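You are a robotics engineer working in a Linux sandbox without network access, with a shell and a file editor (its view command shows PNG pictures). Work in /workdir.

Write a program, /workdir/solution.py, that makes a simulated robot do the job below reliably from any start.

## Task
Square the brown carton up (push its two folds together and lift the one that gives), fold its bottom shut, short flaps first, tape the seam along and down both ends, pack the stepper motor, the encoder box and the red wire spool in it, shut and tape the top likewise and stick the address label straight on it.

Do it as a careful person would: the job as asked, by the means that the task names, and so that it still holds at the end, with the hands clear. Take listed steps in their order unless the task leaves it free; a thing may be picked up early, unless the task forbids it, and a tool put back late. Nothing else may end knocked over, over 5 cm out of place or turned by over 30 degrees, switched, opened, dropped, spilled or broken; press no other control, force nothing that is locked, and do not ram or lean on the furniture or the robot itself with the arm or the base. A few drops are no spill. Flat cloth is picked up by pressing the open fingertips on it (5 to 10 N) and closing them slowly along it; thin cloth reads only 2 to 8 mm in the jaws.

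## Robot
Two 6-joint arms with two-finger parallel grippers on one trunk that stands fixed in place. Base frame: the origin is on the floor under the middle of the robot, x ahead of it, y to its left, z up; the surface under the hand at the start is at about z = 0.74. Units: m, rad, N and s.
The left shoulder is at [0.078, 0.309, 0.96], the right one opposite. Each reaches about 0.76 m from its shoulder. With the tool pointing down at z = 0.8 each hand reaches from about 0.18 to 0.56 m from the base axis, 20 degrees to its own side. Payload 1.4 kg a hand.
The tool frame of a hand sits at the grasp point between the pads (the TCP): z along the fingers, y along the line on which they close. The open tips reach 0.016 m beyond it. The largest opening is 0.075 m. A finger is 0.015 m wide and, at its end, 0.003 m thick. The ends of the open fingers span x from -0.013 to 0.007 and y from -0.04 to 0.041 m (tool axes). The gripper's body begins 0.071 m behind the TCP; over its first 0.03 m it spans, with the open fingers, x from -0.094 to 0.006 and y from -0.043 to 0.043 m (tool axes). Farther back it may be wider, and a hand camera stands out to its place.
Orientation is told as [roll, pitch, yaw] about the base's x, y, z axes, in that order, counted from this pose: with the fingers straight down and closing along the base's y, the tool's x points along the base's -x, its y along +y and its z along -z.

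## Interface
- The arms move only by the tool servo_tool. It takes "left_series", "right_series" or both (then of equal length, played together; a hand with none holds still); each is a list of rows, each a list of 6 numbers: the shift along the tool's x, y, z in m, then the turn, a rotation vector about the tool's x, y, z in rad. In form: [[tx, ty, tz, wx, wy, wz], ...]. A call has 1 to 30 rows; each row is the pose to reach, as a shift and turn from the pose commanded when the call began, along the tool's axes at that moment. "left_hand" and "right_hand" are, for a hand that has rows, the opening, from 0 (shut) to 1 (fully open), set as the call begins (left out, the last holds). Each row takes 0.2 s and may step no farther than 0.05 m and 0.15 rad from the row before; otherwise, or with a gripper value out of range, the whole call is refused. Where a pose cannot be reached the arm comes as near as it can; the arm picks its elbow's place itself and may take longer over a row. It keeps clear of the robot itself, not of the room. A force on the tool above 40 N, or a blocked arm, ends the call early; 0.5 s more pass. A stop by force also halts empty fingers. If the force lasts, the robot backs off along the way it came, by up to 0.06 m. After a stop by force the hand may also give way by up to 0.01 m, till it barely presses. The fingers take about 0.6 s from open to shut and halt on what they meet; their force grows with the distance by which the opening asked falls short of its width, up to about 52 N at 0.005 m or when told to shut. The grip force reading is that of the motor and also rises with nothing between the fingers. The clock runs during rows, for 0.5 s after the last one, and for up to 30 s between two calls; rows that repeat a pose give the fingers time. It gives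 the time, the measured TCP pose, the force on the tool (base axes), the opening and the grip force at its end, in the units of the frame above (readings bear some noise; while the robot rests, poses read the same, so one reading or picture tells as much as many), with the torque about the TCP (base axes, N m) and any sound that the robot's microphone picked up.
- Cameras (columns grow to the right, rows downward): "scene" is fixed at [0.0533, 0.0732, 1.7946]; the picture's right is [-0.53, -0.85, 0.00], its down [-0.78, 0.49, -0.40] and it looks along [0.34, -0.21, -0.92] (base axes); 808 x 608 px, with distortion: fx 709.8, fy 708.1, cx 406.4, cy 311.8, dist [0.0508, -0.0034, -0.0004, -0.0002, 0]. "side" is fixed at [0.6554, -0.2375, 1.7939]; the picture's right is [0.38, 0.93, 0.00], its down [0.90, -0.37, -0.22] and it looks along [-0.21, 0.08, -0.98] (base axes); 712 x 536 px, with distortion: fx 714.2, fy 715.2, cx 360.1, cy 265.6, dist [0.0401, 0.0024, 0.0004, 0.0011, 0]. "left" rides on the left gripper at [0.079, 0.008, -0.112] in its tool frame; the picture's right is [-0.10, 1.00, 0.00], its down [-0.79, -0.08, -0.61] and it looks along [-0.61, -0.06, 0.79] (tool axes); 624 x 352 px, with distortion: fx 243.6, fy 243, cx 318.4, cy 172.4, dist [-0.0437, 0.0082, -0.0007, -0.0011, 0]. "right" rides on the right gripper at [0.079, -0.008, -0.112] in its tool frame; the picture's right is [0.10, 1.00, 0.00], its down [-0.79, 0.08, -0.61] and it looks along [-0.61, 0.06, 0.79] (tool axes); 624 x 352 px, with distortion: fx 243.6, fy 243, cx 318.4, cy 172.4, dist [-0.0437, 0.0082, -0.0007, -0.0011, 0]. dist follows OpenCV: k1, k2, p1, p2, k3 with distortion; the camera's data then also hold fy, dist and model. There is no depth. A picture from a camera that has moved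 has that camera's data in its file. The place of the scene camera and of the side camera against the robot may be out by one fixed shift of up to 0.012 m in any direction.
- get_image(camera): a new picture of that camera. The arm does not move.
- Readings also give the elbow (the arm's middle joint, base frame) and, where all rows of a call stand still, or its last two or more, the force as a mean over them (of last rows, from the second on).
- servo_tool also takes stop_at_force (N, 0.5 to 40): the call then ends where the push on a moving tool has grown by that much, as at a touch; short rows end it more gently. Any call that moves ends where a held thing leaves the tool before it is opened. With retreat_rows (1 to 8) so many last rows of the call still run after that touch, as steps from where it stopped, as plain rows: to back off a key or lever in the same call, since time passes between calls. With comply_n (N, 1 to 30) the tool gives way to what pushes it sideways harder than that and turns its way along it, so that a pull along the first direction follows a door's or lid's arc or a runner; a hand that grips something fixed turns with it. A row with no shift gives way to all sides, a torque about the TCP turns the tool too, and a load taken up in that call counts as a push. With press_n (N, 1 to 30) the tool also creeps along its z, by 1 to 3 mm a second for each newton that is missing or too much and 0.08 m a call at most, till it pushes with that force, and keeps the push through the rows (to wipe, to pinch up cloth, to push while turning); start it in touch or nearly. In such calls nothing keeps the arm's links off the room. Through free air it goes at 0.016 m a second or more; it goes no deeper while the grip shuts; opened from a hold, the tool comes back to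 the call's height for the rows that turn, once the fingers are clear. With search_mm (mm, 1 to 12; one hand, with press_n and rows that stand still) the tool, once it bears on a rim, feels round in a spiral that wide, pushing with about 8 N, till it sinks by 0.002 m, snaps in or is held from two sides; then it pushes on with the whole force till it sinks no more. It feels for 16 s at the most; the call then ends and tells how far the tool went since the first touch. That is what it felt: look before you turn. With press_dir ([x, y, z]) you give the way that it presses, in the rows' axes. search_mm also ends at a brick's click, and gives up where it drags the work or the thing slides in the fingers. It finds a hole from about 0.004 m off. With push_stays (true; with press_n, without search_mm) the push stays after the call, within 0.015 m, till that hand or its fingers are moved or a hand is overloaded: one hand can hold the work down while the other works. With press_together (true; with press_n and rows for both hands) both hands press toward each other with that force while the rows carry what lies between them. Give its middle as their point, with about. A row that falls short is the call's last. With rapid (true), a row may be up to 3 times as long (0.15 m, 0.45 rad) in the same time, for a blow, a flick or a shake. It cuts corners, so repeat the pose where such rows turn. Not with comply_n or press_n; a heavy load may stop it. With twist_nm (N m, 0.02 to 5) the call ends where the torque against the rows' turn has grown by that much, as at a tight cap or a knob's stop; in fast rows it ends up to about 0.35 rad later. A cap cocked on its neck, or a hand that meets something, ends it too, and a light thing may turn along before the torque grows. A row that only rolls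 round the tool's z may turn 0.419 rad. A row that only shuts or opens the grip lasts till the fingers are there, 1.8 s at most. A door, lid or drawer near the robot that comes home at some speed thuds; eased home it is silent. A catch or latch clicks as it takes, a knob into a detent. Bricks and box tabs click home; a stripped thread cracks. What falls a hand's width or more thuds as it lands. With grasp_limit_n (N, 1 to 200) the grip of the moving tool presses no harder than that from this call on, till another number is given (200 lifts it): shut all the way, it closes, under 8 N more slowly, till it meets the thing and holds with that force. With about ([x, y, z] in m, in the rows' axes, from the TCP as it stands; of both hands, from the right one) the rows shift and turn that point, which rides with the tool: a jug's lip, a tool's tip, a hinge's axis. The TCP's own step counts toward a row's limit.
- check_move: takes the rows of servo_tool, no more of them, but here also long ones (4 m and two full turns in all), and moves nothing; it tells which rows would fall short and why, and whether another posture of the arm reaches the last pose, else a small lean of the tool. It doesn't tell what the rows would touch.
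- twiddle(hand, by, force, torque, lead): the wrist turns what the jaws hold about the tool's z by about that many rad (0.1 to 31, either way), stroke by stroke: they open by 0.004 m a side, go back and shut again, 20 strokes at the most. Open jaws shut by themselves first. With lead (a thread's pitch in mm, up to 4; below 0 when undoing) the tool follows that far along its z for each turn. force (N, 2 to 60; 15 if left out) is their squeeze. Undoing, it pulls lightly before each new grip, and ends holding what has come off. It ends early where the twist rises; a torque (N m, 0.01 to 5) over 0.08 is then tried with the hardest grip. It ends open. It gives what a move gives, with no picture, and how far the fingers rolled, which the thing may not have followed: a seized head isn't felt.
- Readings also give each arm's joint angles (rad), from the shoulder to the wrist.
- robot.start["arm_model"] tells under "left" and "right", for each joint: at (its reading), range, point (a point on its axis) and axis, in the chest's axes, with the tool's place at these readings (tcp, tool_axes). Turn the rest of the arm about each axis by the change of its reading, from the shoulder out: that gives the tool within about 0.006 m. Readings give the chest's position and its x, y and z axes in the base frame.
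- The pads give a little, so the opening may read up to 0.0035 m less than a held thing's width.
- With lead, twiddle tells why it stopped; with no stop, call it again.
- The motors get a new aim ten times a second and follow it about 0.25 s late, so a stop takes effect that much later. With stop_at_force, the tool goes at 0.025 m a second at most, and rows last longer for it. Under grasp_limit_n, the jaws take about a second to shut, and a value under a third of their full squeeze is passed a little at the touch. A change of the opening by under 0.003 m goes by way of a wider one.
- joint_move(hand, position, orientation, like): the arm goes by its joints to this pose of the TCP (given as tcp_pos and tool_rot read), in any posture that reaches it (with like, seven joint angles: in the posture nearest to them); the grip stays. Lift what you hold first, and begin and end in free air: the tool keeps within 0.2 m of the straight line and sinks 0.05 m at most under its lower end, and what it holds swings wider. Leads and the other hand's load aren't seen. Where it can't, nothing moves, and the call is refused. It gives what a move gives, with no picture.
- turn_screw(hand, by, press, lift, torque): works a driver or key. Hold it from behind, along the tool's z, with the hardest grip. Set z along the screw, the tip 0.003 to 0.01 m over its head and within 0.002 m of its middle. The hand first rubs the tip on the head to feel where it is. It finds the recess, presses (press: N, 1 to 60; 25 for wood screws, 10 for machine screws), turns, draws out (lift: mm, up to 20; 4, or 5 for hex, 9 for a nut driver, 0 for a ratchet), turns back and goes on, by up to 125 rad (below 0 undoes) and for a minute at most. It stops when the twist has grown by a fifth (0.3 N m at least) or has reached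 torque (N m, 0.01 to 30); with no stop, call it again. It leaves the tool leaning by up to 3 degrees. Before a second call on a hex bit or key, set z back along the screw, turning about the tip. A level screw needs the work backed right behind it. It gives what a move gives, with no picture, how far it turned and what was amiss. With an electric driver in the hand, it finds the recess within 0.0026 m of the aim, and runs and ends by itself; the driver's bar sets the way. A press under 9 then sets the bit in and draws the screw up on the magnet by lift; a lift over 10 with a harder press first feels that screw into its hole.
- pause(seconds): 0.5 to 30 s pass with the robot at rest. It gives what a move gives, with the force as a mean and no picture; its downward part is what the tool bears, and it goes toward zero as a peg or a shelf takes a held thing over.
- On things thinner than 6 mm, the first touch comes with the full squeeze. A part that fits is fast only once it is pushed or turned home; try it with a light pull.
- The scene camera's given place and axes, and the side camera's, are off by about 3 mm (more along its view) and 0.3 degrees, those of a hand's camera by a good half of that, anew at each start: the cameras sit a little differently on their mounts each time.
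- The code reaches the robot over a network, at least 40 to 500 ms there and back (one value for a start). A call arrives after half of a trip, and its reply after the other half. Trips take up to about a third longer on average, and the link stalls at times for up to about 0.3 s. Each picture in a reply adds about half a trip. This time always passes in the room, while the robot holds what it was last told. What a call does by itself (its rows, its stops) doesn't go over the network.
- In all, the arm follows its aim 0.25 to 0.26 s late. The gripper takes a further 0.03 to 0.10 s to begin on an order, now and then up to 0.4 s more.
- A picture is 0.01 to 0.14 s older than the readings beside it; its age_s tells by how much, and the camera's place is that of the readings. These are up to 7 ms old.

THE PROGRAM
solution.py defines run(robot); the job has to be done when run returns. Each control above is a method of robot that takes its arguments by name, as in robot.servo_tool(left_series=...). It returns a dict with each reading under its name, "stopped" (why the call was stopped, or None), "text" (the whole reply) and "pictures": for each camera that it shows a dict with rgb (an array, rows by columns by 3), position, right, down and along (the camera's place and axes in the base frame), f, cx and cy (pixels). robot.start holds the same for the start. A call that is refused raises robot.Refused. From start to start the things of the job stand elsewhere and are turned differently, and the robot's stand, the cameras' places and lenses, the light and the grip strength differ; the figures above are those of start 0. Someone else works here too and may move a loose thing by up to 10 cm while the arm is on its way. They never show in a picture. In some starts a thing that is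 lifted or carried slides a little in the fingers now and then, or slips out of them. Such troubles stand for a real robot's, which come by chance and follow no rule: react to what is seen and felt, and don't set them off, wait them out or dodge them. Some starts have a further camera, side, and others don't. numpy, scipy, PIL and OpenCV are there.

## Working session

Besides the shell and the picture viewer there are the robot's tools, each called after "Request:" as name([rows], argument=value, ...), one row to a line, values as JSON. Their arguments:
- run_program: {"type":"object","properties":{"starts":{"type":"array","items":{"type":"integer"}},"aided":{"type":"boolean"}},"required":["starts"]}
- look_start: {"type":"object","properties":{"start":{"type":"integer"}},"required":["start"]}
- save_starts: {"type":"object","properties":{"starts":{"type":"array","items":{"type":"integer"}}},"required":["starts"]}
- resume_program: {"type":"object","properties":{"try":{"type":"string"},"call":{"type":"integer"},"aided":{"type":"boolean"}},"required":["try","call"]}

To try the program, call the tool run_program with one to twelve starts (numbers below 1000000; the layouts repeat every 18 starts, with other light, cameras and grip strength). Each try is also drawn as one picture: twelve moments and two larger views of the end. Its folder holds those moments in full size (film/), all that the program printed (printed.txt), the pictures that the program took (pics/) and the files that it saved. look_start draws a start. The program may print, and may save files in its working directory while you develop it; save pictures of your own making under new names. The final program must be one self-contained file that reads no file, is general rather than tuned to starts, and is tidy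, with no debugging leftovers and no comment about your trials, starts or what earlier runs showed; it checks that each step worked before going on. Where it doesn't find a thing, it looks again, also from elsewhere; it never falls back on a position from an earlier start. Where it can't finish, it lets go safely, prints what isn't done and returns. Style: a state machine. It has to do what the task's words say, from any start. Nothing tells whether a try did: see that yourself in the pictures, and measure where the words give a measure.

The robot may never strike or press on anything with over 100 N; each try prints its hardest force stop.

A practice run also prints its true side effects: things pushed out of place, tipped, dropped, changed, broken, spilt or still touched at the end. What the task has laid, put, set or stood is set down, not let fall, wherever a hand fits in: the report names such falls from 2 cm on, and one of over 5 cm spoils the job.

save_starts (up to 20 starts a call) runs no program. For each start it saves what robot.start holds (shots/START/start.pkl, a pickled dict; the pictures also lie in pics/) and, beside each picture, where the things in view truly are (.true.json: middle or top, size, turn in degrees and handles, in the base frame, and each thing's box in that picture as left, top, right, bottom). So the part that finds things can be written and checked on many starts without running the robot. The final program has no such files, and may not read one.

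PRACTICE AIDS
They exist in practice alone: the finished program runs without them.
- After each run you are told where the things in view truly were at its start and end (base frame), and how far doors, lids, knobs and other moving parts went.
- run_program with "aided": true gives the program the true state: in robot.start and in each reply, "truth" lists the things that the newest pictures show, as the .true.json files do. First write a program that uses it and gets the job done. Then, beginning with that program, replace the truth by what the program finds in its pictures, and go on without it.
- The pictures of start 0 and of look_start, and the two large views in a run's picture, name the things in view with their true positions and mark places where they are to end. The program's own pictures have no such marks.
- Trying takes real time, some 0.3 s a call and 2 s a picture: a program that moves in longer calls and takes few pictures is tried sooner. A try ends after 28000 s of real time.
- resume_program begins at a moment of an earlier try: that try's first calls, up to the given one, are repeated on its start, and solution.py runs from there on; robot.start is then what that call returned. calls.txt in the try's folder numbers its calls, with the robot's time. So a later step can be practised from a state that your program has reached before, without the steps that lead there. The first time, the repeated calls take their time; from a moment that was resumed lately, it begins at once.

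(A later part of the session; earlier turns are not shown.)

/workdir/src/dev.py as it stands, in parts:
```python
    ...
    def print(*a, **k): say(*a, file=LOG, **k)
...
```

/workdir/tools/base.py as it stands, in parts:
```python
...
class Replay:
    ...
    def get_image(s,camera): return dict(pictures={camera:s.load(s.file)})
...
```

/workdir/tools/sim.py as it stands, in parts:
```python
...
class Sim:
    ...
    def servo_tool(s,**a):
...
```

View /workdir/v/a.png

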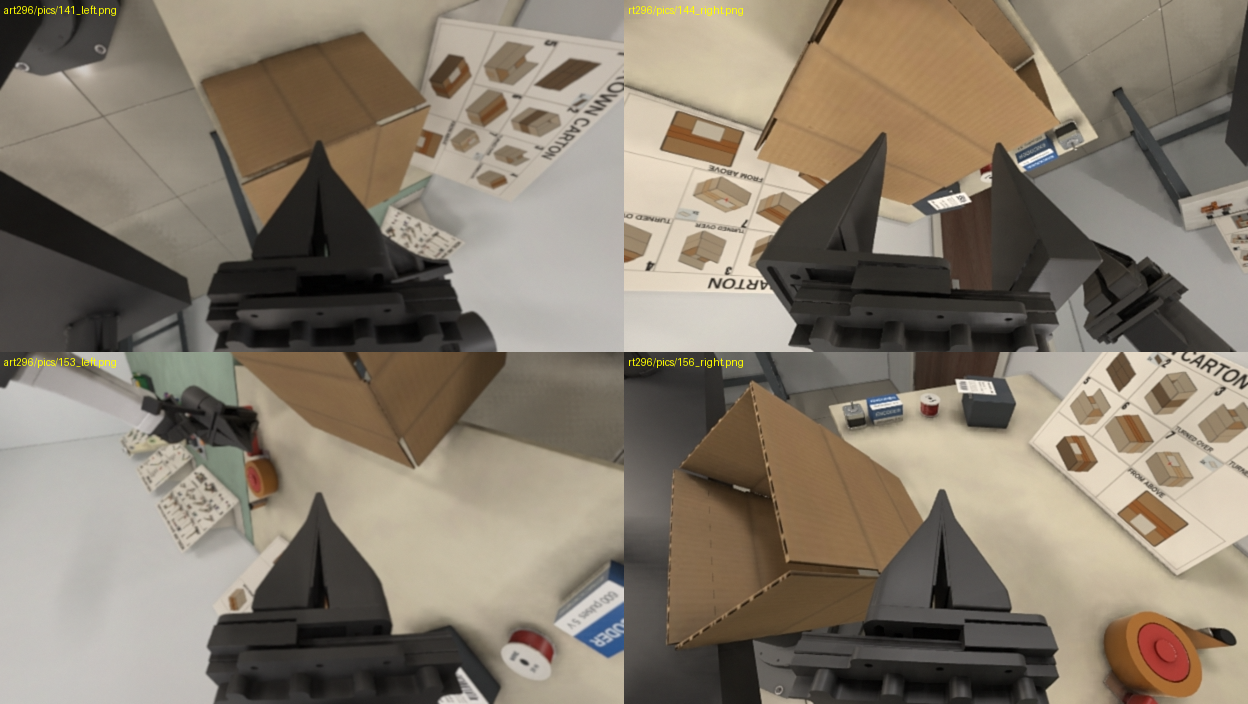

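View /workdir/v/b.png

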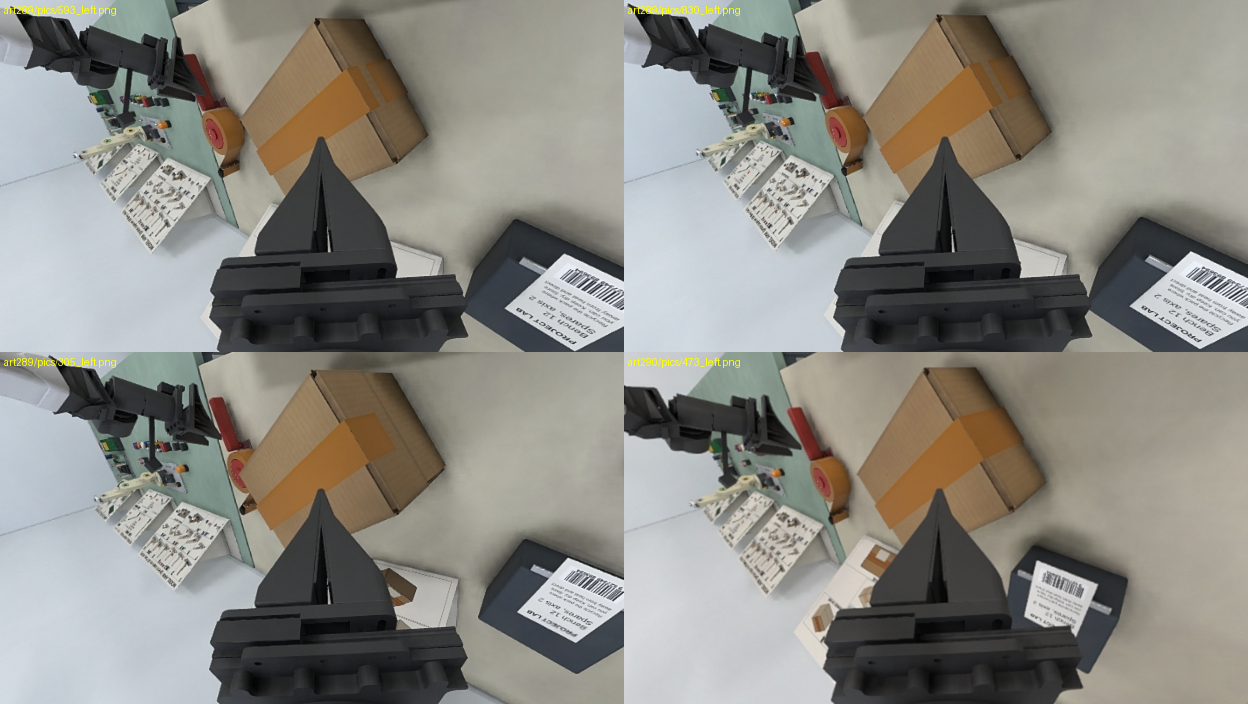

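```bash
cd /workdir; cat exp/resume280.py; cat mk.sh; ls src; grep -n "def harness" -A45 src/*.py | cut -d- -f3- | head -90; grep -n "class Dev" -A70 src/*.py | cut -d- -f3- | head -100; grep -n "class Carton" -A50 src/*.py | cut -d- -f3-; grep -n "^LONG\|^STANDING\|^RIDE\|^TUBE" src/*.py
```

```text
"""Erects a carton, tapes its bottom, packs three items, tapes its top and labels it, with two soft arms.

The parts, in order: geometry and kinematics; the robot's interface; planning round obstacles; the cameras; finding the things;
the carton's model; and the job itself, which is a state machine (class Job):

    survey > make_room > align > raise_fold > square_up > stand_up
    > fold_short > fold_long > fold_far > turn > take_gun > tape > return_gun > check_seam      (the bottom)
    > stand_up > flare > pack
    > fold_short > fold_long > fold_far > turn > take_gun > tape > return_gun > check_seam      (the top)
    > take_label > stick_label > press_label > check_label > tidy

After trouble, the job goes on from an earlier state (AGAIN_FROM), or by way of spread or fetch_gun.
Units are m, rad, N and s, unless degrees are named. A pose is a 4 x 4 matrix in the base frame; a place is x, y and yaw on the table.
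"""
import copy
import math
import re
from contextlib import suppress
from collections import Counter, namedtuple
from functools import lru_cache
import numpy as np
import cv2
from scipy.spatial.distance import cdist
from scipy.spatial.transform import Rotation

rad, deg = math.radians, math.degrees
EX, EY, EZ = np.eye(3)
R_DOWN = np.diag([-1.0, 1.0, -1.0])
SIDES = ('left', 'right')
OTHER = {'left': 'right', 'right': 'left'}
OUT = {'left': 1, 'right': -1}
TABLE = 0.74
OPEN = 0.075


def V(*a):
    return np.array(a, float)


def norm(v):
    return float(np.linalg.norm(v))


def unit(v):
    return np.asarray(v, float) / norm(v)


def wrap(a, period=2 * math.pi):
    return (a + period / 2) % period - period / 2


def rot(w):
    return cv2.Rodrigues(np.asarray(w, float))[0]


def rotvec(R):
    return Rotation.from_matrix(R).as_rotvec()


def about(axis, a):
    """The turn about a coordinate axis, for one angle or a stack of them."""
    i, j = (axis + 1) % 3, (axis + 2) % 3
    R = np.zeros(np.shape(a) + (3, 3))
    R[..., axis, axis], R[..., i, i], R[..., j, j], R[..., j, i], R[..., i, j] = 1, np.cos(a), np.cos(a), np.sin(a), -np.sin(a)
    return R


def Rx(a):
    return about(0, a)


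def Ry(a):
    return about(1, a)


def Rz(a):
    return about(2, a)


def frame(p=(0, 0, 0), R=np.eye(3)):
    T = np.zeros(np.broadcast_shapes(np.shape(p)[:-1], np.shape(R)[:-2]) + (4, 4))
    T[..., :3, :3], T[..., :3, 3], T[..., 3, 3] = R, p, 1
    return T


def inv(T):
    return frame(-T[:3, :3].T @ T[:3, 3], T[:3, :3].T)


def apply(T, P):
    return np.asarray(P, float) @ T[:3, :3].T + T[:3, 3]


def shifted(T, *d):
    return frame(T[..., :3, 3] + np.ravel(d), T[..., :3, :3])


def heading(v):
    return math.atan2(v[1], v[0])


def level(a):
    return V(math.cos(a), math.sin(a), 0)


def axes_zy(z, y):
    z = unit(z)
    y = unit(y - z * (z @ y))
    return np.column_stack([np.cross(y, z), y, z])


def tilted(yaw, tilt, roll=0.0):
    """Tool axes that point `tilt` out of the vertical towards the heading `yaw`."""
    return Rz(yaw) @ Ry(-tilt) @ R_DOWN @ Rz(roll)


def tip_at(p, R):
    return frame(np.asarray(p) - 0.016 * R[..., 2], R)


def tip_of(T):
    return apply(T, [0, 0, 0.016])


def on_table(x, y, yaw=0.0, lift=0.0):
    return frame([x, y, TABLE + lift], Rz(yaw))


def between(A, B, t):
    w = rotvec(A[:3, :3].T @ B[:3, :3])
    return frame(A[:3, 3] + t * (B[:3, 3] - A[:3, 3]), A[:3, :3] @ rot(t * w))


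def gap(A, B):
    return norm(A[:3, 3] - B[:3, 3]), norm(rotvec(A[:3, :3].T @ B[:3, :3]))


class Arm:
    """Closed-form kinematics of one arm: a turntable, three parallel hinges and a two-axis wrist."""
    JOINTS = [0, 1, 3, 4, 5, 6]
    STIFFNESS = V(80, 80, 80, 10, 10, 10)

    def __init__(self, start, side):
        model = start['arm_model'][side]
        chest = frame(start['chest position'], np.array(start['chest axes']).T)
        mirror = math.copysign(1, model['axis'][0][2])
        self.sign = V(mirror, 1, 1, 1, mirror, mirror)
        q = self.angles(model['at'])
        pts = apply(chest, np.array(model['point'])[self.JOINTS])
        self.lo, self.hi = np.sort([self.angles(ends) for ends in np.array(model['range']).T], axis=0)
        self.hi[2] = min(self.hi[2], rad(156))
        self.base = V(pts[0, 0], pts[0, 1], pts[1, 2])
        flat = (pts - self.base) @ Rz(q[0])
        upper, fore = flat[2] - flat[1], flat[3] - flat[2]
        self.ahead, self.upper, self.fore = flat[1, 0], norm(upper), norm(fore)
        self.bend = math.atan2(fore[0], fore[2]) - q[1] - q[2]
        self.drop = -(Ry(q[1:4].sum() - math.pi).T @ (flat[4] - flat[3]))[2]
        self.wrist = np.zeros(3)
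        self.wrist = apply(inv(frame(apply(chest, model['tcp']), self.pose(q)[:3, :3])), self.joints(q)[3])

    def angles(self, readings):
        return self.sign * (np.array(readings)[self.JOINTS] - [0, 0, 0, 0, math.pi / 2, 0])

    def joints(self, q):
        """Shoulder, elbow, wrist hinge and wrist centre, for one set of angles or a stack of them."""
        q = np.asarray(q)
        out = np.stack([np.cos(q[..., 0]), np.sin(q[..., 0]), 0 * q[..., 0]], -1)
        points = [self.base + self.ahead * out]
        slope = np.cumsum(q[..., 1:4], -1) + [0, self.bend, 0]
        for k, length in enumerate((self.upper, self.fore, self.drop)):
            points.append(points[-1] + length * (out * np.sin(slope[..., k, None]) + EZ * np.cos(slope[..., k, None])))
        return np.array(points)

    def pose(self, q):
        q = np.asarray(q)
        R = about(2, q[..., 0]) @ about(1, q[..., 1:4].sum(-1) - math.pi) @ about(0, -q[..., 4]) @ about(2, -q[..., 5]) @ R_DOWN
        return frame(self.joints(q)[3] - R @ self.wrist, R)

    def solve(self, T):
        """Joint angles for a pose or a stack of poses, and the room (rad) left to the nearest limit."""
        T = np.asarray(T)
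        R = T[..., :3, :3]
        w = T[..., :3, 3] + R @ self.wrist - self.base
        q1 = np.arctan2(w[..., 1], w[..., 0])
        out = np.stack([np.cos(q1), np.sin(q1), 0 * q1], -1)
        side = np.stack([-np.sin(q1), np.cos(q1), 0 * q1], -1)
        lateral = np.einsum('...i,...ij->...j', side, R)
        q5 = -np.arcsin(np.clip(lateral[..., 2], -1, 1))
        q6 = np.arctan2(lateral[..., 0], lateral[..., 1])
        pitch = np.arctan2((out * R[..., 2]).sum(-1), R[..., 2, 2]) % (2 * math.pi)
        r = np.hypot(w[..., 0], w[..., 1]) - self.ahead - self.drop * np.sin(pitch)
        h = w[..., 2] - self.drop * np.cos(pitch)
        c = (r * r + h * h - self.upper ** 2 - self.fore ** 2) / (2 * self.upper * self.fore)
        elbow = np.arccos(np.clip(c, -1, 0.98))
        q2 = np.arctan2(r, h) - np.arctan2(self.fore * np.sin(elbow), self.upper + self.fore * np.cos(elbow))
        q3 = elbow - self.bend
        q = np.stack([q1, q2, q3, pitch - q2 - q3, q5, q6], -1)
        room = np.minimum(q - self.lo, self.hi - q).min(-1)
        return q, np.minimum(room, 4 * (0.97 - c))

    def slips(self, q):
        """What each of the arm's flaws adds to the joint angles in this posture, or a stack of them.

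        The flaws: six offsets of the joints, three tilts and three shifts of the mount, and a wrist that reads unevenly."""
        T, (shoulder, elbow, hinge, wrist) = self.pose(q), self.joints(q)
        out = about(2, q[..., 0])[..., 0]
        side, fixed = np.cross(EZ, out), [axis + 0 * out for axis in (EX, EY, EZ)]
        axes = [(fixed[2], self.base), (side, shoulder), (side, elbow), (side, hinge), (np.cross(side, wrist - hinge) / self.drop, wrist),
                (T[..., :3, 2], wrist), (fixed[0], self.base), (fixed[1], self.base), (out, shoulder)]
        motions = np.stack([np.concatenate([np.cross(axis, T[..., :3, 3] - point), 0.2 * axis], -1) for axis, point in axes]
                           + [np.concatenate([axis, 0 * axis], -1) for axis in fixed], -2)
        joints = motions[..., :6, :]
        mount = np.linalg.solve(joints @ joints.swapaxes(-1, -2) + 4e-5 * np.eye(6), joints @ motions[..., 6:, :].swapaxes(-1, -2))
        own = np.eye(6) + 0 * mount
        return np.concatenate([own, mount, own[..., 4:5] * np.sin(q[..., 4, None, None])], -1)

    def within(self, q):
        return np.clip(q, self.lo + 0.03, self.hi - 0.03)

    def loaded(self, T, force, point=(0, 0, 0.016)):
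        """The aim with which the soft arm stays at T while these points of the hand exert these forces."""
        q = self.solve(T)[0]
        here = apply(self.pose(q), point)
        torque = V(*[np.sum((apply(self.pose(q + d), point) - here) * force) for d in 1e-4 * np.eye(6)]) / 1e-4
        # An aim that lies too far beyond the hand would count as a blocked arm.
        return self.pose(q + torque / self.STIFFNESS * min(1, 0.095 / max(gap(T, self.pose(q + torque / self.STIFFNESS))[0], 1e-6)))


FLAWS = 13


class Trouble(Exception):
    """A step did not come off."""


class Bot:
    """Absolute, true poses on top of the relative servo_tool rows: readings and aims are corrected for the arms' flaws."""

    def __init__(self, robot):
        self.robot, self.now = robot, robot.start
        self.arm = {s: Arm(robot.start, s) for s in SIDES}
        self.flaws = {s: np.zeros(FLAWS) for s in SIDES}
        self.sent = {s: self.reading(s) for s in SIDES}
        self.heard, self.holding, self.adrift = '', {}, set()
        # The extra room to keep from the trunk, after the robot has balked at a pose near it.
        self.berth = 0.0

    def reading(self, side):
        R = Rotation.from_euler('xyz', self.now[side + '_tool_rot']).as_matrix() @ R_DOWN
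        return frame(self.now[side + '_tcp_pos'], R)

    def read_angles(self, side):
        return self.arm[side].angles(self.now[side + '_joint angles'])

    def offset(self, side, q):
        return self.arm[side].slips(q) @ self.flaws[side]

    def angles(self, side):
        q = self.read_angles(side)
        return q + self.offset(side, q)

    def pose(self, side):
        return self.arm[side].pose(self.angles(side))

    def aim(self, side):
        q = self.arm[side].solve(self.sent[side])[0]
        return self.arm[side].pose(q + self.offset(side, q))

    def lag(self, side):
        return self.aim(side)[:3, 3] - self.pose(side)[:3, 3]

    def opening(self, side):
        return self.now[side + '_finger_gap']

    @staticmethod
    def fill(rows, legs, step, turn):
        """Adds to each hand's rows as many as the longest leg needs."""
        count = max(1, math.ceil(max(max(d / step, a / turn) for d, a in (gap(*leg) for leg in legs.values())) - 1e-6))
        for side, (A, B) in legs.items():
            rows[side] += [between(A, B, (i + 1) / count) for i in range(count)]

    def play(self, paths, jolts, grips=None, rest=0, **options):
        """Runs through the joint angles, one set a row; a hand whose path is shorter waits at its end.

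        A touch on something hard can jolt a hand enough to stop it; so many times the move then goes gently on."""
        count, goals = max(map(len, paths.values())) + rest, {}
        for side, path in paths.items():
            q = true = np.array(path)[np.minimum(np.arange(count), len(path) - 1)]
            for _ in range(3):
                q = true - self.offset(side, q)
            goals[side] = self.arm[side].pose(self.arm[side].within(q))
        done, before, stopped = 0, dict(self.sent), None
        while done < count:
            # A stop drops the aims of both hands, so a hand that was only holding still gets its aim back.
            goals.update({s: [before[s]] * count for s in SIDES if s not in goals and self.sent[s] is not before[s]})
            rows, passed = {s: [self.sent[s]] for s in goals}, []
            while len(passed) < 30 and done < count:
                self.fill(rows, {s: (rows[s][-1], goals[s][done]) for s in goals}, 0.008 if stopped and not passed else 0.048, 0.145)
                passed += [done] * (len(rows[side]) - len(passed) - 2) + [done + 1]
                done += 1
            stopped = self.send({s: poses[1:31] for s, poses in rows.items()}, grips or {}, options)
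            if not stopped:
                done = passed[:30][-1]
                continue
            where = re.search(r'row (\d+) \((\w+) hand\): (the held thing left|the force on the tool)', stopped)
            jolts -= 1
            if not where or (jolts < 0 if 'force' in where[3] else where[2] in self.holding or jolts < -4):
                raise Trouble('a move ended early: %s' % stopped)
            done = ([0, 0] + passed)[int(where[1])]

    def send(self, rows, grips, options):
        """One call with these poses; tells why it ended early, if it did."""
        args = dict(options)
        for side, poses in rows.items():
            steps = [inv(self.sent[side]) @ T for T in poses]
            args[side + '_series'] = [[float(x) for x in (*D[:3, 3], *rotvec(D[:3, :3]))] for D in steps]
            if side in grips:
                args[side + '_hand'] = float(np.clip(grips[side] / OPEN, 0, 1))
        try:
            self.now = self.robot.servo_tool(**args)
        except self.robot.Refused as why:
            raise Trouble('a move was refused: %s' % why)
        self.heard += ''.join(line for line in self.now['text'].split('\n') if line.startswith('heard'))
        stopped, short = self.now['stopped'], re.search(r'out of reach\D*(\d+)', self.now['text'])
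        if stopped:
            self.sent, self.adrift = {s: self.reading(s) for s in SIDES}, set(SIDES)
        else:
            self.sent.update({s: poses[int(short[1]) - 1 if short else -1] for s, poses in rows.items()})
            self.adrift |= set(rows if short else ())
        if short and 'body' in self.now['text']:
            self.berth = min(self.berth + 0.014, 0.042)
        return stopped or short and 'out of reach'

    def listen(self):
        """What was heard since this was last asked."""
        heard, self.heard = self.heard, ''
        return heard

    def retune(self, side):
        """After a stop the aim is only roughly known; a move by the joints, in free air, sets it anew."""
        for T in (self.sent[side], self.reading(side)):
            if side in self.adrift:
                turn = Rotation.from_matrix(T[:3, :3] @ R_DOWN).as_euler('xyz')
                with suppress(self.robot.Refused):
                    self.now = self.robot.joint_move(hand=side, position=T[:3, 3].tolist(), orientation=turn.tolist(), like=self.now[side + '_joint angles'])
                    self.sent[side] = T
                    self.adrift.remove(side)

    def move(self, ways, speed=0.15, **options):
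        """Straight lines through the way points; two hands pass theirs at the same time."""
        ways = {s: [w] if np.ndim(w) == 2 else list(w) for s, w in ways.items()}
        rows = {s: [self.aim(s)] for s in ways}
        for k in range(max(len(w) for w in ways.values())):
            self.fill(rows, {s: (rows[s][-1], w[min(k, len(w) - 1)]) for s, w in ways.items()}, 0.2 * speed, min(0.13, 0.9 * speed))
< truncated lines 356-2241 >
...."""
        spot, Rs = label_spot(self.carton, self.label_side), orientations(range(0, 151, 15), (20, 35, 50), (0,))
        marks = np.min([self.limb('right', 0).rate(tip_at(apply(spot, [x, 0, 0.003]), Rs), boxes)[1] for x in xs], 0)
        R = Rs[np.argmax(np.minimum(marks, 0.7) - 0.3 * Rs[:, 2, 2])]
        return lambda x, y, z=0.0, force=0.0: self.bot.arm['right'].loaded(tip_at(apply(spot, [x, y, z + 0.003]), R), -force * EZ)

    def pin_label(self, tips, x):
        """Presses there with the right fingertips, at the height that they feel; tells that height."""
        self.bot.move({'right': [tips(x, 0, 0.025), tips(x, 0), tips(x, 0, force=6)]}, 0.08, rest=1)
        felt = (self.bot.pose('right') - tips(x, 0))[2, 3]
        self.bot.move({'right': tips(x, 0, felt, 6)}, 0.08, rest=1)
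        return felt

    def stick_label(self):
        """Lays the label lengthwise beside the seam, where the right fingertips pin it till the left ones are away."""
        bot, known = self.bot, self.carton
        # One camera alone measures less well than both did, but it shows if the carton has been moved.
        self.examine([known], ['right'])
        if (abs(self.carton.numbers - known.numbers)[:3] < [0.015, 0.015, rad(5)]).all():
            self.carton = known
        ways = {side: label_way(self.carton, side, bot.holding['left'].grasp) for side in (-1, 1)}
        marks = {side: self.limb('left', 0).rate(way, self.obstacles(None, [LABEL]))[1].min() for side, way in ways.items()}
        self.label_side = max(marks, key=marks.get)
        way = ways[self.label_side]
        self.park('right')
        self.travel('left', way[0], speed=0.14)
        bot.settle({'left': way[0]})
        tips = self.on_label([-0.025], self.obstacles() + [self.limb('left').body(bot.arm['left'].solve(way[2])[0])])
        self.travel('right', tips(-0.06, 0, 0.05), 0.0)
        way = [shifted(T, bot.lag('left')) for T in way]
        bot.move({'left': way[1:3]}, 0.04, rest=1)
        self.pin_label(tips, -0.025)
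        held = bot.holding.pop('left')
        bot.grip({'left': 0.012})
        bot.move({'left': way[3:]}, 0.06)
        bot.move({'right': [tips(-0.025, 0), tips(-0.025, 0, 0.05)]}, 0.1)
        if self.pinch() > 1.14 * self.empty_pinch:
            bot.holding['left'] = held
            raise Trouble('the label has stayed on the finger')
        return 'press_label'

    def press_label(self):
        """Dabs the label down all over; rubbing would drag the carton along."""
        if 'left' in self.bot.holding:
            return 'stick_label'
        self.examine([self.carton])
        self.park('left')
        tips = self.on_label([-0.04, 0.04], self.obstacles())
        self.travel('right', tips(-0.02, 0, 0.04), 0.0)
        felt = self.pin_label(tips, -0.02)
        for x in (-0.02, 0, 0.02, 0.038, -0.038):
            dabs = [tips(x, y, z, force) for y in (0, -0.018, 0.018) for z, force in ((0.012, 0), (0, 0), (felt, 5), (0, 0), (0.012, 0))]
            self.bot.move({'right': dabs}, 0.1)
        self.bot.move({'right': tips(-0.038, 0, 0.06)})
        return 'check_label'

    def check_label(self):
        self.examine([self.carton])
        seen, warm, _ = self.top_colours(self.carton.lid(), np.arange(-0.1, 0.1, 0.002), np.arange(-0.074, 0.075, 0.002))
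        best = seen.sum((1, 2)).argmax()
        paper = cv2.morphologyEx(np.uint8(np.where(seen[best], warm[best] < 0.25, (seen & (warm < 0.25)).any(0))), cv2.MORPH_OPEN, np.ones((5, 5)))
        if paper.sum() < 500:
            print('The label is not on the carton.')
            return 'take_label'
        askew = wrap(rad(cv2.minAreaRect(cv2.findNonZero(paper))[2]), math.pi / 2)
        if abs(askew) > rad(10):
            print('Not done: the label sticks %.0f degrees askew.' % abs(deg(askew)))
        return 'tidy'

    def tidy(self):
        """Turns the tape gun back to how it lay, and takes the hands away."""
        if self.gun_lost and self.visits['tidy'] == 1:
            print('Not done: the tape gun is not back in its place.')
        else:
            self.sight_gun()
            if self.restore_gun(rad(24)):
                return 'tidy'
        self.park(*SIDES)

    def best(self, side, tip, Rs, opening=0.0):
        """Of the poses with these tool axes and the fingertips there, the first that suits the arm well."""
        poses = tip_at(tip, np.array(Rs))
        marks = self.limb(side, opening).rate(poses, self.obstacles(None, [FLAT, CARTON]))[1]
        best = np.argmax(np.minimum(marks, 0.6) - 0.02 * np.arange(len(marks)))
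        return poses[best]


def run(robot):
    Job(robot).work()


def run(robot):
    import pickle
    class R:
        Refused = robot.Refused
        start = dict(pickle.load(open('/workdir/shots/280/start.pkl', 'rb')), **{k: v for k, v in robot.start.items() if k not in ('pictures', 'arm_model')})
        def __getattr__(self, k): return getattr(robot, k)
    first = R(); first.start = pickle.load(open('/workdir/shots/280/start.pkl', 'rb'))
    j = Job(first); b = j.bot; b.now = R.start; b.sent = {s: b.reading(s) for s in SIDES}; b.adrift = set(SIDES)
    j.places = {GUN: V(.494, -.511, rad(10)), LABEL: V(.575, .145, rad(-180)), MOTOR: V(.387, .181, rad(-75)), ENCODER: V(.308, .22, rad(65)), SPOOL: V(.507, .175, 0), LEAFLET: V(.66, -.21, 0)}
    j.front, j.left, j.right, j.gun_home = .278, .33, -.63, j.places[GUN]
    j.park(*SIDES)
    c = Carton(LYING, False, np.r_[.41, -.14, rad(90), rad(-13), np.zeros(4)]); spot = j.work_spot()
    j.doubts = [c] + [c._replace(stance=s).changed(place=spot) for s in (LYING, STANDING, -LYING)]; j.carton = j.doubts[2]
    state = 'stand_up'
    while state == 'stand_up':
        state = j.step(state); d = (j.doubts or [j.carton])[0]
        print(state, deg(d.stance), d.numbers[:2].round(3), np.degrees(d.numbers[2:4]).round())
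#!/bin/bash
cd /workdir; cat src/kin.py src/bot.py src/plan.py src/see.py src/find.py src/carton.py src/job.py src/dev.py "$@" > solution.py; python3 -m py_compile solution.py && echo built
base0.py
bot.py
carton.py
dev.py
find.py
job.py
kin.py
plan.py
see.py
src/dev.py:72:def harness(robot, cls, main):
    rec = Rec(robot); t0 = time.time(); now = robot.start
    if FROM:
        old = pickle.load(open(glob.glob('/workdir/runs/%03d_start%d/state.pkl' % (FROM[0], START))[0], 'rb'))
        rec.start = dict(old['start'], pictures=old['pictures']); rec.n = FROM[1]; rec.saves = [s for s in old['saves'] if s[0] <= FROM[1]]
        rec.truth = dict(old['log'][FROM[1]]['truth']); rec.take(now)
    rec.start0 = {k: v for k, v in rec.start.items() if k != 'pictures'}; rec.pictures = rec.start['pictures']
    job = cls(rec); rec.bot = b = job.bot
    def mark(tag):
        rec.saves.append((rec.n, tag, pickle.dumps(({k: plain(v) for k, v in job.__dict__.items() if k not in ('bot', 'eyes', 'mark', 'views')}, (b.flaws, {k: tuple(v) for k, v in b.holding.items()}), b.sent, b.now if 'pictures' not in b.now else {k: v for k, v in b.now.items() if k != 'pictures'}, job.eyes.errors, job.eyes.doubt, job.eyes.cast))))
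        print('== #%d t=%.0f %s' % (rec.n, b.now['t'], tag)); rec.save()
    job.mark = mark
    if FROM:
        s = [s for s in rec.saves if s[0] == FROM[1]][0]; d, (b.flaws, b.holding), b.sent, b.now, job.eyes.errors, job.eyes.doubt, job.eyes.cast = pickle.loads(s[2]); job.__dict__.update({k: unplain(v) for k, v in d.items()}); rec.saves = [x for x in rec.saves if x[0] < FROM[1]]; b.holding = {k: Held(*v) for k, v in b.holding.items()}
    try: main(job)
    except Exception: print(''.join(l for l in traceback.format_exc().splitlines(True)[-9:] if '^^' not in l and '~~' not in l)); say('FAILED')
    finally: mark('end'); print('real %.0f s, sim %.0f' % (time.time() - t0, b.now['t']))
def true_places(b):
    T = dict(layout(START)); T.update(b.robot.truth); x0, gy = X0[START % 18], GY[START % 18]; pl = lambda n, d=0: V(*T[n]['centre'][:2], rad(T[n]['yaw'] + d))
    o = {GUN: pl('red tape gun') if 'red tape gun' in T else V(x0 + .224, gy, rad(10)), LABEL: pl('address label', -90), **{n: pl(n) for n in ITEMS}}
    try:
        o[FLAT] = true_flat(T); B = true_box(T); x = B[:3, 0] * np.sign(B[1, 0]); o[CARTON] = V(B[0, 3], B[1, 3], heading(x))
    except Exception: pass
    return o
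PER = {FLAT: 180, ENCODER: 180, MOTOR: 90, SPOOL: 1, CARTON: 180}
def perr(n, p, t): return '%d,%d,%d' % (*((p[:2] - t[:2]) * 1e3).round(), round(deg(wrap(p[2] - t[2], rad(PER.get(n, 360))))))
class Dev(Job):
    P = {}; TROUBLES = 7; troubles = 0
    def recover(self): self.troubles += 1; self.note('RECOVER'); Job.recover(self)
    def note(self, *a): show(self.bot, ' '.join('%.3f' % x if isinstance(x, float) else ints(1e3 * x) if isinstance(x, np.ndarray) else str(x) for x in a))
    def trace(self, name, fit):
        t = true_places(self.bot).get(name)
        print('#%d fit %s share %.2f err %s %s%s' % (self.bot.robot.n, name, fit.share, perr(name, fit.numbers, t) if t is not None else '-', np.degrees(fit.numbers[3:]).round().astype(int) if len(fit.numbers) > 3 else '', cs(self.bot) if name == CARTON else ''))
    def roller_note(self, S, place, point):
        b = self.bot; g = b.robot.fresh.get('red tape gun'); G = b.pose('right') @ inv(b.holding['right'].grasp)
        print('#%d roll aim %s lean %d at %s F %s%s %s|%s' % (b.robot.n, ints(1e3 * V(*point[:2])), point[2], ints(1e3 * place), ints(S[:3, :3].T @ b.now['right_force']),
              ' err %s' % ints(1e3 * S[:3, :3].T @ (g['centre'] - apply(G, [0, 0, .029]))) if g else '', ' '.join(w for w in ('rip', 'snap') if any(w in l for l in b.now['text'].split('\n') if l.startswith('heard'))), cs(b)))
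    def label_note(self):
        t = self.bot.robot.fresh.get('address label'); self.note('label', {k: v for k, v in t.items() if k not in ('box', 'name', 'size')} if t else '')
    def drive(self, state, until=None, most=60):
        state = state or self.state
        for _ in range(most):
            self.state = state; self.mark(state)
            if state == until or state is None: return
            self.bot.tag = state; state = self.step(state)
            if self.troubles > self.TROUBLES: print('TOO MUCH TROUBLE'); return
src/dev.py:98:class Dev(Job):
    P = {}; TROUBLES = 7; troubles = 0
    def recover(self): self.troubles += 1; self.note('RECOVER'); Job.recover(self)
    def note(self, *a): show(self.bot, ' '.join('%.3f' % x if isinstance(x, float) else ints(1e3 * x) if isinstance(x, np.ndarray) else str(x) for x in a))
    def trace(self, name, fit):
        t = true_places(self.bot).get(name)
        print('#%d fit %s share %.2f err %s %s%s' % (self.bot.robot.n, name, fit.share, perr(name, fit.numbers, t) if t is not None else '-', np.degrees(fit.numbers[3:]).round().astype(int) if len(fit.numbers) > 3 else '', cs(self.bot) if name == CARTON else ''))
    def roller_note(self, S, place, point):
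        b = self.bot; g = b.robot.fresh.get('red tape gun'); G = b.pose('right') @ inv(b.holding['right'].grasp)
        print('#%d roll aim %s lean %d at %s F %s%s %s|%s' % (b.robot.n, ints(1e3 * V(*point[:2])), point[2], ints(1e3 * place), ints(S[:3, :3].T @ b.now['right_force']),
              ' err %s' % ints(1e3 * S[:3, :3].T @ (g['centre'] - apply(G, [0, 0, .029]))) if g else '', ' '.join(w for w in ('rip', 'snap') if any(w in l for l in b.now['text'].split('\n') if l.startswith('heard'))), cs(b)))
    def label_note(self):
        t = self.bot.robot.fresh.get('address label'); self.note('label', {k: v for k, v in t.items() if k not in ('box', 'name', 'size')} if t else '')
    def drive(self, state, until=None, most=60):
        state = state or self.state
        for _ in range(most):
            self.state = state; self.mark(state)
            if state == until or state is None: return
            self.bot.tag = state; state = self.step(state)
            if self.troubles > self.TROUBLES: print('TOO MUCH TROUBLE'); return
            if self.state == 'survey' and self.places:
                T = true_places(self.bot); print(' '.join('%s:%s' % (n[:3], perr(n, p, T[n])) for n, p in self.places.items() if n in T))
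src/carton.py:8:class Carton(namedtuple('Carton', 'stance sealed numbers')):
    """The opened carton. Its x runs along its length and its z to the end that is worked on; the other end may be sealed.

    The stance is its turn about x; the numbers are x, y, yaw, shear and the folds of the four flaps at that end."""

    def changed(self, **values):
        numbers = self.numbers.copy()
        for name, value in values.items():
            numbers[{'place': slice(0, 3), 'shear': 3, 'folds': slice(4, 8)}[name]] = value
        return self._replace(numbers=numbers)

    def slack(self):
        """Whether nothing keeps it square yet."""
        return not self.sealed and self.numbers[4] < 0.5

    def folded(self):
        """Whether both long flaps have been folded down, even if they have sprung back part of the way."""
        return min(self.numbers[5::2]) > rad(38)

    def leaning(self, shear):
        """The lying carton at another shear, with its lower wall where it is."""
        shift = SHORT * (math.sin(shear) - math.sin(self.numbers[3])) * level(self.numbers[2])
        return self.changed(place=self.numbers[:3] + shift, shear=shear)

    def turned(self, stance):
        """The half sealed carton in another stance, filling the same room."""
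        shift = FLAP / 2 * (math.sin(stance) - math.sin(self.stance)) * level(self.numbers[2] + math.pi / 2)
        return self._replace(stance=stance).changed(place=self.numbers[:3] + shift)

    def walls(self):
        """The middle of each wall's inner face, with x pointing out."""
        shear = self.numbers[3]
        across = SHORT * level(math.pi / 2 + shear)
        return [frame(LONG * EX, Rz(shear)), frame(-across, Rz(-math.pi / 2)), frame(-LONG * EX, Rz(math.pi + shear)), frame(across, Rz(math.pi / 2))]

    def panels(self):
        """Walls and flaps in the carton's own frame."""
        panels = []
        for k, wall in enumerate(self.walls()):
            width = LONG if k % 2 else SHORT
            panels.append((wall @ frame([BOARD / 2, 0, 0]), V(BOARD / 2, width, WALL / 2)))
            for end, fold in ((1, self.numbers[4 + k]), (-1, self.sealed * math.pi / 2)):
                hinge = wall @ frame([0, 0, end * WALL / 2], Ry(-end * fold))
                panels.append((hinge @ frame([BOARD / 2, 0, end * FLAP / 2]), V(BOARD / 2, width - .002, FLAP / 2)))
        return panels

    def grounded(self, T):
        """The pose, raised or lowered until the carton rests on the table."""
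        low = min((T @ P)[2, 3] - np.abs((T @ P)[2, :3]) @ half for P, half in self.panels())
        return shifted(T, 0, 0, TABLE - low)

src/carton.py:3:STANDING, LYING, UPENDED = 0, -math.pi / 2, -math.pi
src/find.py:104:LONG, SHORT, WALL, FLAP, BOARD = 0.11, 0.08, 0.091, 0.08, 0.0035
src/find.py:105:TUBE = WALL / 2 + FLAP
src/job.py:221:RIDE = 0.012 + BOARD
```

```bash
cd /workdir; cat > solution.py <<'E'
import numpy as np
def run(robot):
    print({k: np.round(v,3).tolist() for k, v in robot.start.items() if 'tcp' in k or 'rot' in k or k.endswith('t_force')})
    r = robot.get_image(camera='scene')
    for t in r['truth']:
        if 'carton' in t['name']: print(t['name'][13:], np.round(t.get('centre', t.get('top')),3))
    robot.get_image(camera='left'); robot.get_image(camera='right')
E
grep -n "def cs" -A16 src/dev.py | cut -c1-220; grep -n "def true_box" -A10 src/dev.py | cut -c1-220; grep -n "get_image" runs/069_start280/calls.txt | head -30 | cut -d: -f2 | cut -d' ' -f1 | tr '\n' ' '; ls shots | tr '\n' ' ' | tail -c 100
```

```text
33:def cs(b):
34-    s = cs0(b); same = s == LAST[0]; LAST[0] = s
35-    return '=' if same else s
36:def cs0(b):
37-    T = b.robot.fresh; s = ''
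38-    c = T.get('brown carton')
39-    if c: s += 'C%s y%d t%d ' % (ints(1e3 * V(*c['centre'])), c['yaw'], c['tilt'])
40-    for n in sorted(T):
41-        if 'now' in T[n] and (n == 'right wall' or 'wall' not in n) and (abs(T[n]['now']) > 2 or 'wall' in n): s += ''.join(w[0] for w in n.split())[:2] + ':%d ' % T[n]['now']
42-    return s
43-def ints(v): return ','.join('%d' % round(x) for x in v)
44-def show(b, tag='', sides=SIDES, truth=True):
45-    s = '#%d %s' % (b.robot.n, tag)
46-    for side in sides:
47-        if abs(b.pose(side)[1, 3]) < .48 or b.pose(side)[2, 3] < .96: s += ' |%s %s lag %s F %s' % (side[0], ints(1e3 * tip_of(b.pose(side))), ints(b.lag(side) * 1e3), ints(b.now[side + '_force']))
48-    print(s + (' |' + cs(b) if truth else ''))
49-def describe(T):
50-    z = T[:3, 2]; y = heading(z); t = math.acos(-z[2]); r = rotvec(tilted(y, t).T @ T[:3, :3])[2]
51-    return '(%d %d %d)' % (deg(y), deg(t), deg(r))
52-def true_flat(T):
55:def true_box(T):
56-    """carton frame: x right wall -> left wall, y front -> back, z bottom -> top"""
57-    f = np.array(T['brown carton']['centre']); B = np.array(T['right wall']['pivot']); z = -unit(T['right wall']['axis'])
58-    k = np.array(T['back wall']['centre'])
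59-    x = unit(np.array(T['left wall']['pivot']) - T['back wall']['pivot']); x = unit(x - z * (z @ x))
60-    return frame((f + k) / 2, np.column_stack([x, np.cross(z, x), z]))
61-def layout(n):
62-    import json
63-    T = {}
64-    for f in glob.glob('/workdir/shots/*/pics/*.true.json'):
65-        if int(f.split('/')[3]) % 18 == n % 18: T.update({t['name']: t for t in json.load(open(f))['things']})
3 5 7 9 11 12 14 16 18 20 22 24 27 43 45 54 56 74 76 90 92 100 102 110 112 120 122 138 144 146 13 14 15 16 17 2 2001 22 28 280 29 3 3002 34 4 40003 46 47 5 500004 52 6 600005 7 700006 8 9 999999 
```

Request:
resume_program(try="073_start296", call=120, aided=true)

```text
start 296: the program ran to its end; ended at 247 s after 3 calls; force stops 0; side effects: spares carton right is still touched; spares carton left is still touched; picture: runs/074_start296/film.png
truly, at the start (base frame, m): brown carton middle [0.511, -0.137, 0.742], turned -70.0 degrees; stepper motor middle [0.525, 0.07, 0.77], turned 166.0 degrees; brown carton inside top [0.474, -0.15, 0.823], turned -70.0 degrees; encoder box middle [0.482, 0.178, 0.762], turned -6.0 degrees; red wire spool middle [0.599, 0.172, 0.759], turned -170.0 degrees; address label middle [0.703, 0.131, 0.815], turned -113.0 degrees; brown carton left bottom flap middle [0.424, -0.136, 0.748], turned to 0.0 degrees (shut 90.0, open 0.0); brown carton front bottom flap middle [0.43, -0.166, 0.742], turned to 0.0 degrees (shut 90.0, open 0.0); brown carton left wall middle [0.501, -0.108, 0.748], turned to 2.0 degrees (shut 90.0, open 0.0); brown carton back bottom flap middle [0.484, -0.316, 0.751], turned to 0.0 degrees (shut 90.0, open 0.0); brown carton left top flap middle [0.579, -0.08, 0.748], turned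 to 0.0 degrees (shut 90.0, open 0.0); brown carton right bottom flap middle [0.498, -0.343, 0.745], turned to -0.0 degrees (shut 90.0, open 0.0); brown carton front top flap middle [0.593, -0.107, 0.742], turned to 0.0 degrees (shut 90.0, open 0.0); brown carton back wall middle [0.566, -0.287, 0.751], turned to 178.0 degrees (shut 90.0, open 0.0); brown carton right wall middle [0.576, -0.316, 0.745], turned to 2.0 degrees (shut 90.0, open 0.0); brown carton back top flap middle [0.647, -0.258, 0.751], turned to 0.0 degrees (shut 90.0, open 0.0)
truly, at the end (base frame, m): brown carton middle [0.368, -0.143, 0.937], turned -91.0 degrees; stepper motor middle [0.406, 0.181, 0.77], turned -91.0 degrees; brown carton inside top [0.459, -0.143, 0.933], turned -91.0 degrees; encoder box middle [0.482, 0.183, 0.762], turned -1.0 degrees; red wire spool middle [0.599, 0.172, 0.759], turned -170.0 degrees; address label middle [0.703, 0.131, 0.815], turned -113.0 degrees; brown carton left wall middle [0.441, -0.04, 0.901], turned to 83.3 degrees (shut 90.0, open 0.0); brown carton right wall middle [0.439, -0.263, 0.895], turned to 83.3 degrees (shut 90.0, open 0.0); brown carton right bottom flap middle [0.477, -0.266, 0.967], turned to 0.1 degrees (shut 90.0, open 0.0); brown carton left bottom flap middle [0.48, -0.042, 0.974], turned to 0.0 degrees (shut 90.0, open 0.0); brown carton left top flap middle [0.402, -0.038, 0.829], turned to 0.9 degrees (shut 90.0, open 0.0); brown carton right top flap middle [0.399, -0.261, 0.822], turned to 0.1 degrees (shut 90.0, open 0.0); brown carton back wall middle [0.511, -0.16, 0.859], turned to 96.7 degrees (shut 90.0, open 0.0); brown carton back bottom flap middle [0.552, -0.163, 0.935], turned to 0.0 degrees (shut 90.0,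 open 0.0); brown carton front bottom flap middle [0.41, -0.145, 1.012], turned to 1.1 degrees (shut 90.0, open 0.0); brown carton front top flap middle [0.328, -0.14, 0.861], turned to 0.5 degrees (shut 90.0, open 0.0)
truly, parts that move: brown carton left bottom flap turns from 90 (shut) to 0 (open) degrees: 0 at the start, 0 to 0 on the way, 0 at the end; brown carton front bottom flap turns from 90 (shut) to 0 (open) degrees: 0 at the start, 0 to 1.3 on the way, 1.1 at the end; brown carton left wall turns from 90 (shut) to 0 (open) degrees: 2 at the start, 2 to 135 on the way, 83.3 at the end; brown carton back bottom flap turns from 90 (shut) to 0 (open) degrees: 0 at the start, 0 to 0 on the way, 0 at the end; brown carton left top flap turns from 90 (shut) to 0 (open) degrees: 0 at the start, 0 to 1.3 on the way, 0.9 at the end; brown carton right bottom flap turns from 90 (shut) to 0 (open) degrees: -0 at the start, -0 to 0.1 on the way, 0.1 at the end; brown carton front top flap turns from 90 (shut) to 0 (open) degrees: 0 at the start, 0 to 0.9 on the way, 0.5 at the end; brown carton back wall turns from 90 (shut) to 0 (open) degrees: 178 at the start, 45 to 178 on the way, 96.7 at the end
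{'left_tcp_pos': [0.446, -0.03, 0.931], 'left_tool_rot': [-1.202, -0.812, -0.363], 'left_force': [-2.4, 5.1, 0.0], 'right_tcp_pos': [0.475, -0.283, 0.932], 'right_tool_rot': [0.591, 1.222, -1.242], 'right_force': [2.6, -5.2, 0.6]}
 [ 0.368 -0.143  0.938]
inside [ 0.459 -0.143  0.933]
left wall [ 0.441 -0.04   0.901]
right wall [ 0.438 -0.263  0.895]
right bottom flap [ 0.478 -0.266  0.967]
left bottom flap [ 0.481 -0.042  0.974]
left top flap [ 0.401 -0.038  0.829]
right top flap [ 0.398 -0.261  0.823]
back wall [ 0.511 -0.16   0.859]
back bottom flap [ 0.552 -0.163  0.934]
front bottom flap [ 0.411 -0.145  1.013]
front top flap [ 0.327 -0.14   0.862]
```

```bash
cd /workdir; cat > solution.py <<'E'
import numpy as np
from scipy.spatial.transform import Rotation
def run(robot):
    now = robot.start
    for k in range(3):
        r = robot.get_image(camera='scene')
        c = {t['name'][13:]: np.array(t.get('centre', t.get('top'))) for t in r['truth'] if 'carton' in t['name']}
        s = 'left' if 'left wall' in c and 'left bottom flap' in c else 'right'
        d = c[s + ' bottom flap'] - c[s + ' wall']
        print('tilt', np.degrees(np.arctan2(d[0], d[2])).round(), c[s + ' wall'].round(3), now['left_tcp_pos'], now['right_tcp_pos'])
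        rows = {}
        for s in ('left', 'right'):
            R = Rotation.from_euler('xyz', now[s + '_tool_rot']).as_matrix() @ np.diag([-1., 1, -1])
            rows[s + '_series'] = [[*map(float, R.T @ [0, 0, 0.01]), 0, 0, 0]]
        if k < 2: now = robot.servo_tool(**rows)
E
```

```text
(no output)
```

Request:
resume_program(try="073_start296", call=120, aided=true)

```text
start 296: the program ran to its end; ended at 249 s after 5 calls; force stops 0; side effects: spares carton right is still touched; spares carton left is still touched; picture: runs/075_start296/film.png
truly, at the start (base frame, m): brown carton middle [0.511, -0.137, 0.742], turned -70.0 degrees; stepper motor middle [0.525, 0.07, 0.77], turned 166.0 degrees; brown carton inside top [0.474, -0.15, 0.823], turned -70.0 degrees; encoder box middle [0.482, 0.178, 0.762], turned -6.0 degrees; red wire spool middle [0.599, 0.172, 0.759], turned -170.0 degrees; address label middle [0.703, 0.131, 0.815], turned -113.0 degrees; brown carton left bottom flap middle [0.424, -0.136, 0.748], turned to 0.0 degrees (shut 90.0, open 0.0); brown carton front bottom flap middle [0.43, -0.166, 0.742], turned to 0.0 degrees (shut 90.0, open 0.0); brown carton left wall middle [0.501, -0.108, 0.748], turned to 2.0 degrees (shut 90.0, open 0.0); brown carton back bottom flap middle [0.484, -0.316, 0.751], turned to 0.0 degrees (shut 90.0, open 0.0); brown carton left top flap middle [0.579, -0.08, 0.748], turned to 0.0 degrees (shut 90.0, open 0.0); brown carton right bottom flap middle [0.498, -0.343, 0.745], turned to -0.0 degrees (shut 90.0, open 0.0); brown carton front top flap middle [0.593, -0.107, 0.742], turned to 0.0 degrees (shut 90.0, open 0.0); brown carton back wall middle [0.566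, -0.287, 0.751], turned to 178.0 degrees (shut 90.0, open 0.0); brown carton right wall middle [0.576, -0.316, 0.745], turned to 2.0 degrees (shut 90.0, open 0.0); brown carton back top flap middle [0.647, -0.258, 0.751], turned to 0.0 degrees (shut 90.0, open 0.0)
truly, at the end (base frame, m): brown carton middle [0.368, -0.143, 0.949], turned -91.0 degrees; brown carton inside top [0.459, -0.144, 0.949], turned -91.0 degrees; encoder box middle [0.482, 0.183, 0.762], turned -1.0 degrees; red wire spool middle [0.599, 0.172, 0.759], turned -170.0 degrees; address label middle [0.703, 0.131, 0.815], turned -113.0 degrees; brown carton left wall middle [0.443, -0.04, 0.916], turned to 83.3 degrees (shut 90.0, open 0.0); brown carton right wall middle [0.44, -0.263, 0.91], turned to 83.3 degrees (shut 90.0, open 0.0); brown carton right bottom flap middle [0.476, -0.266, 0.984], turned to 0.1 degrees (shut 90.0, open 0.0); brown carton left bottom flap middle [0.479, -0.042, 0.99], turned to 0.0 degrees (shut 90.0, open 0.0); brown carton left top flap middle [0.406, -0.038, 0.843], turned to 0.9 degrees (shut 90.0, open 0.0); brown carton right top flap middle [0.403, -0.261, 0.836], turned to 0.1 degrees (shut 90.0, open 0.0); brown carton back wall middle [0.514, -0.161, 0.877], turned to 96.7 degrees (shut 90.0, open 0.0); brown carton back bottom flap middle [0.552, -0.163, 0.954], turned to 0.0 degrees (shut 90.0, open 0.0); brown carton front bottom flap middle [0.407, -0.145, 1.027], turned to 1.1 degrees (shut 90.0, open 0.0); brown carton front top flap middle [0.33, -0.14, 0.872], turned to 0.5 degrees (shut 90.0, open 0.0); brown carton back top flap middle [0.476, -0.158, 0.8], turned to -0.0 degrees (shut 90.0, open 0.0)
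truly, parts that move: brown carton left bottom flap turns from 90 (shut) to 0 (open) degrees: 0 at the start, 0 to 0 on the way, 0 at the end; brown carton front bottom flap turns from 90 (shut) to 0 (open) degrees: 0 at the start, 0 to 1.1 on the way, 1.1 at the end; brown carton left wall turns from 90 (shut) to 0 (open) degrees: 2 at the start, 2 to 83.3 on the way, 83.3 at the end; brown carton back bottom flap turns from 90 (shut) to 0 (open) degrees: 0 at the start, 0 to 0 on the way, 0 at the end; brown carton left top flap turns from 90 (shut) to 0 (open) degrees: 0 at the start, 0 to 0.9 on the way, 0.9 at the end; brown carton right bottom flap turns from 90 (shut) to 0 (open) degrees: -0 at the start, -0 to 0.1 on the way, 0.1 at the end; brown carton front top flap turns from 90 (shut) to 0 (open) degrees: 0 at the start, 0 to 0.5 on the way, 0.5 at the end; brown carton back wall turns from 90 (shut) to 0 (open) degrees: 178 at the start, 96.7 to 178 on the way, 96.7 at the end
tilt 29.0 [ 0.441 -0.04   0.901] [0.4461, -0.0299, 0.9308] [0.4752, -0.2833, 0.9324]
tilt 29.0 [ 0.44  -0.04   0.904] [0.446, -0.0296, 0.9343] [0.4742, -0.2827, 0.9362]
tilt 26.0 [ 0.443 -0.04   0.916] [0.4468, -0.0298, 0.9473] [0.4749, -0.2833, 0.948]
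```

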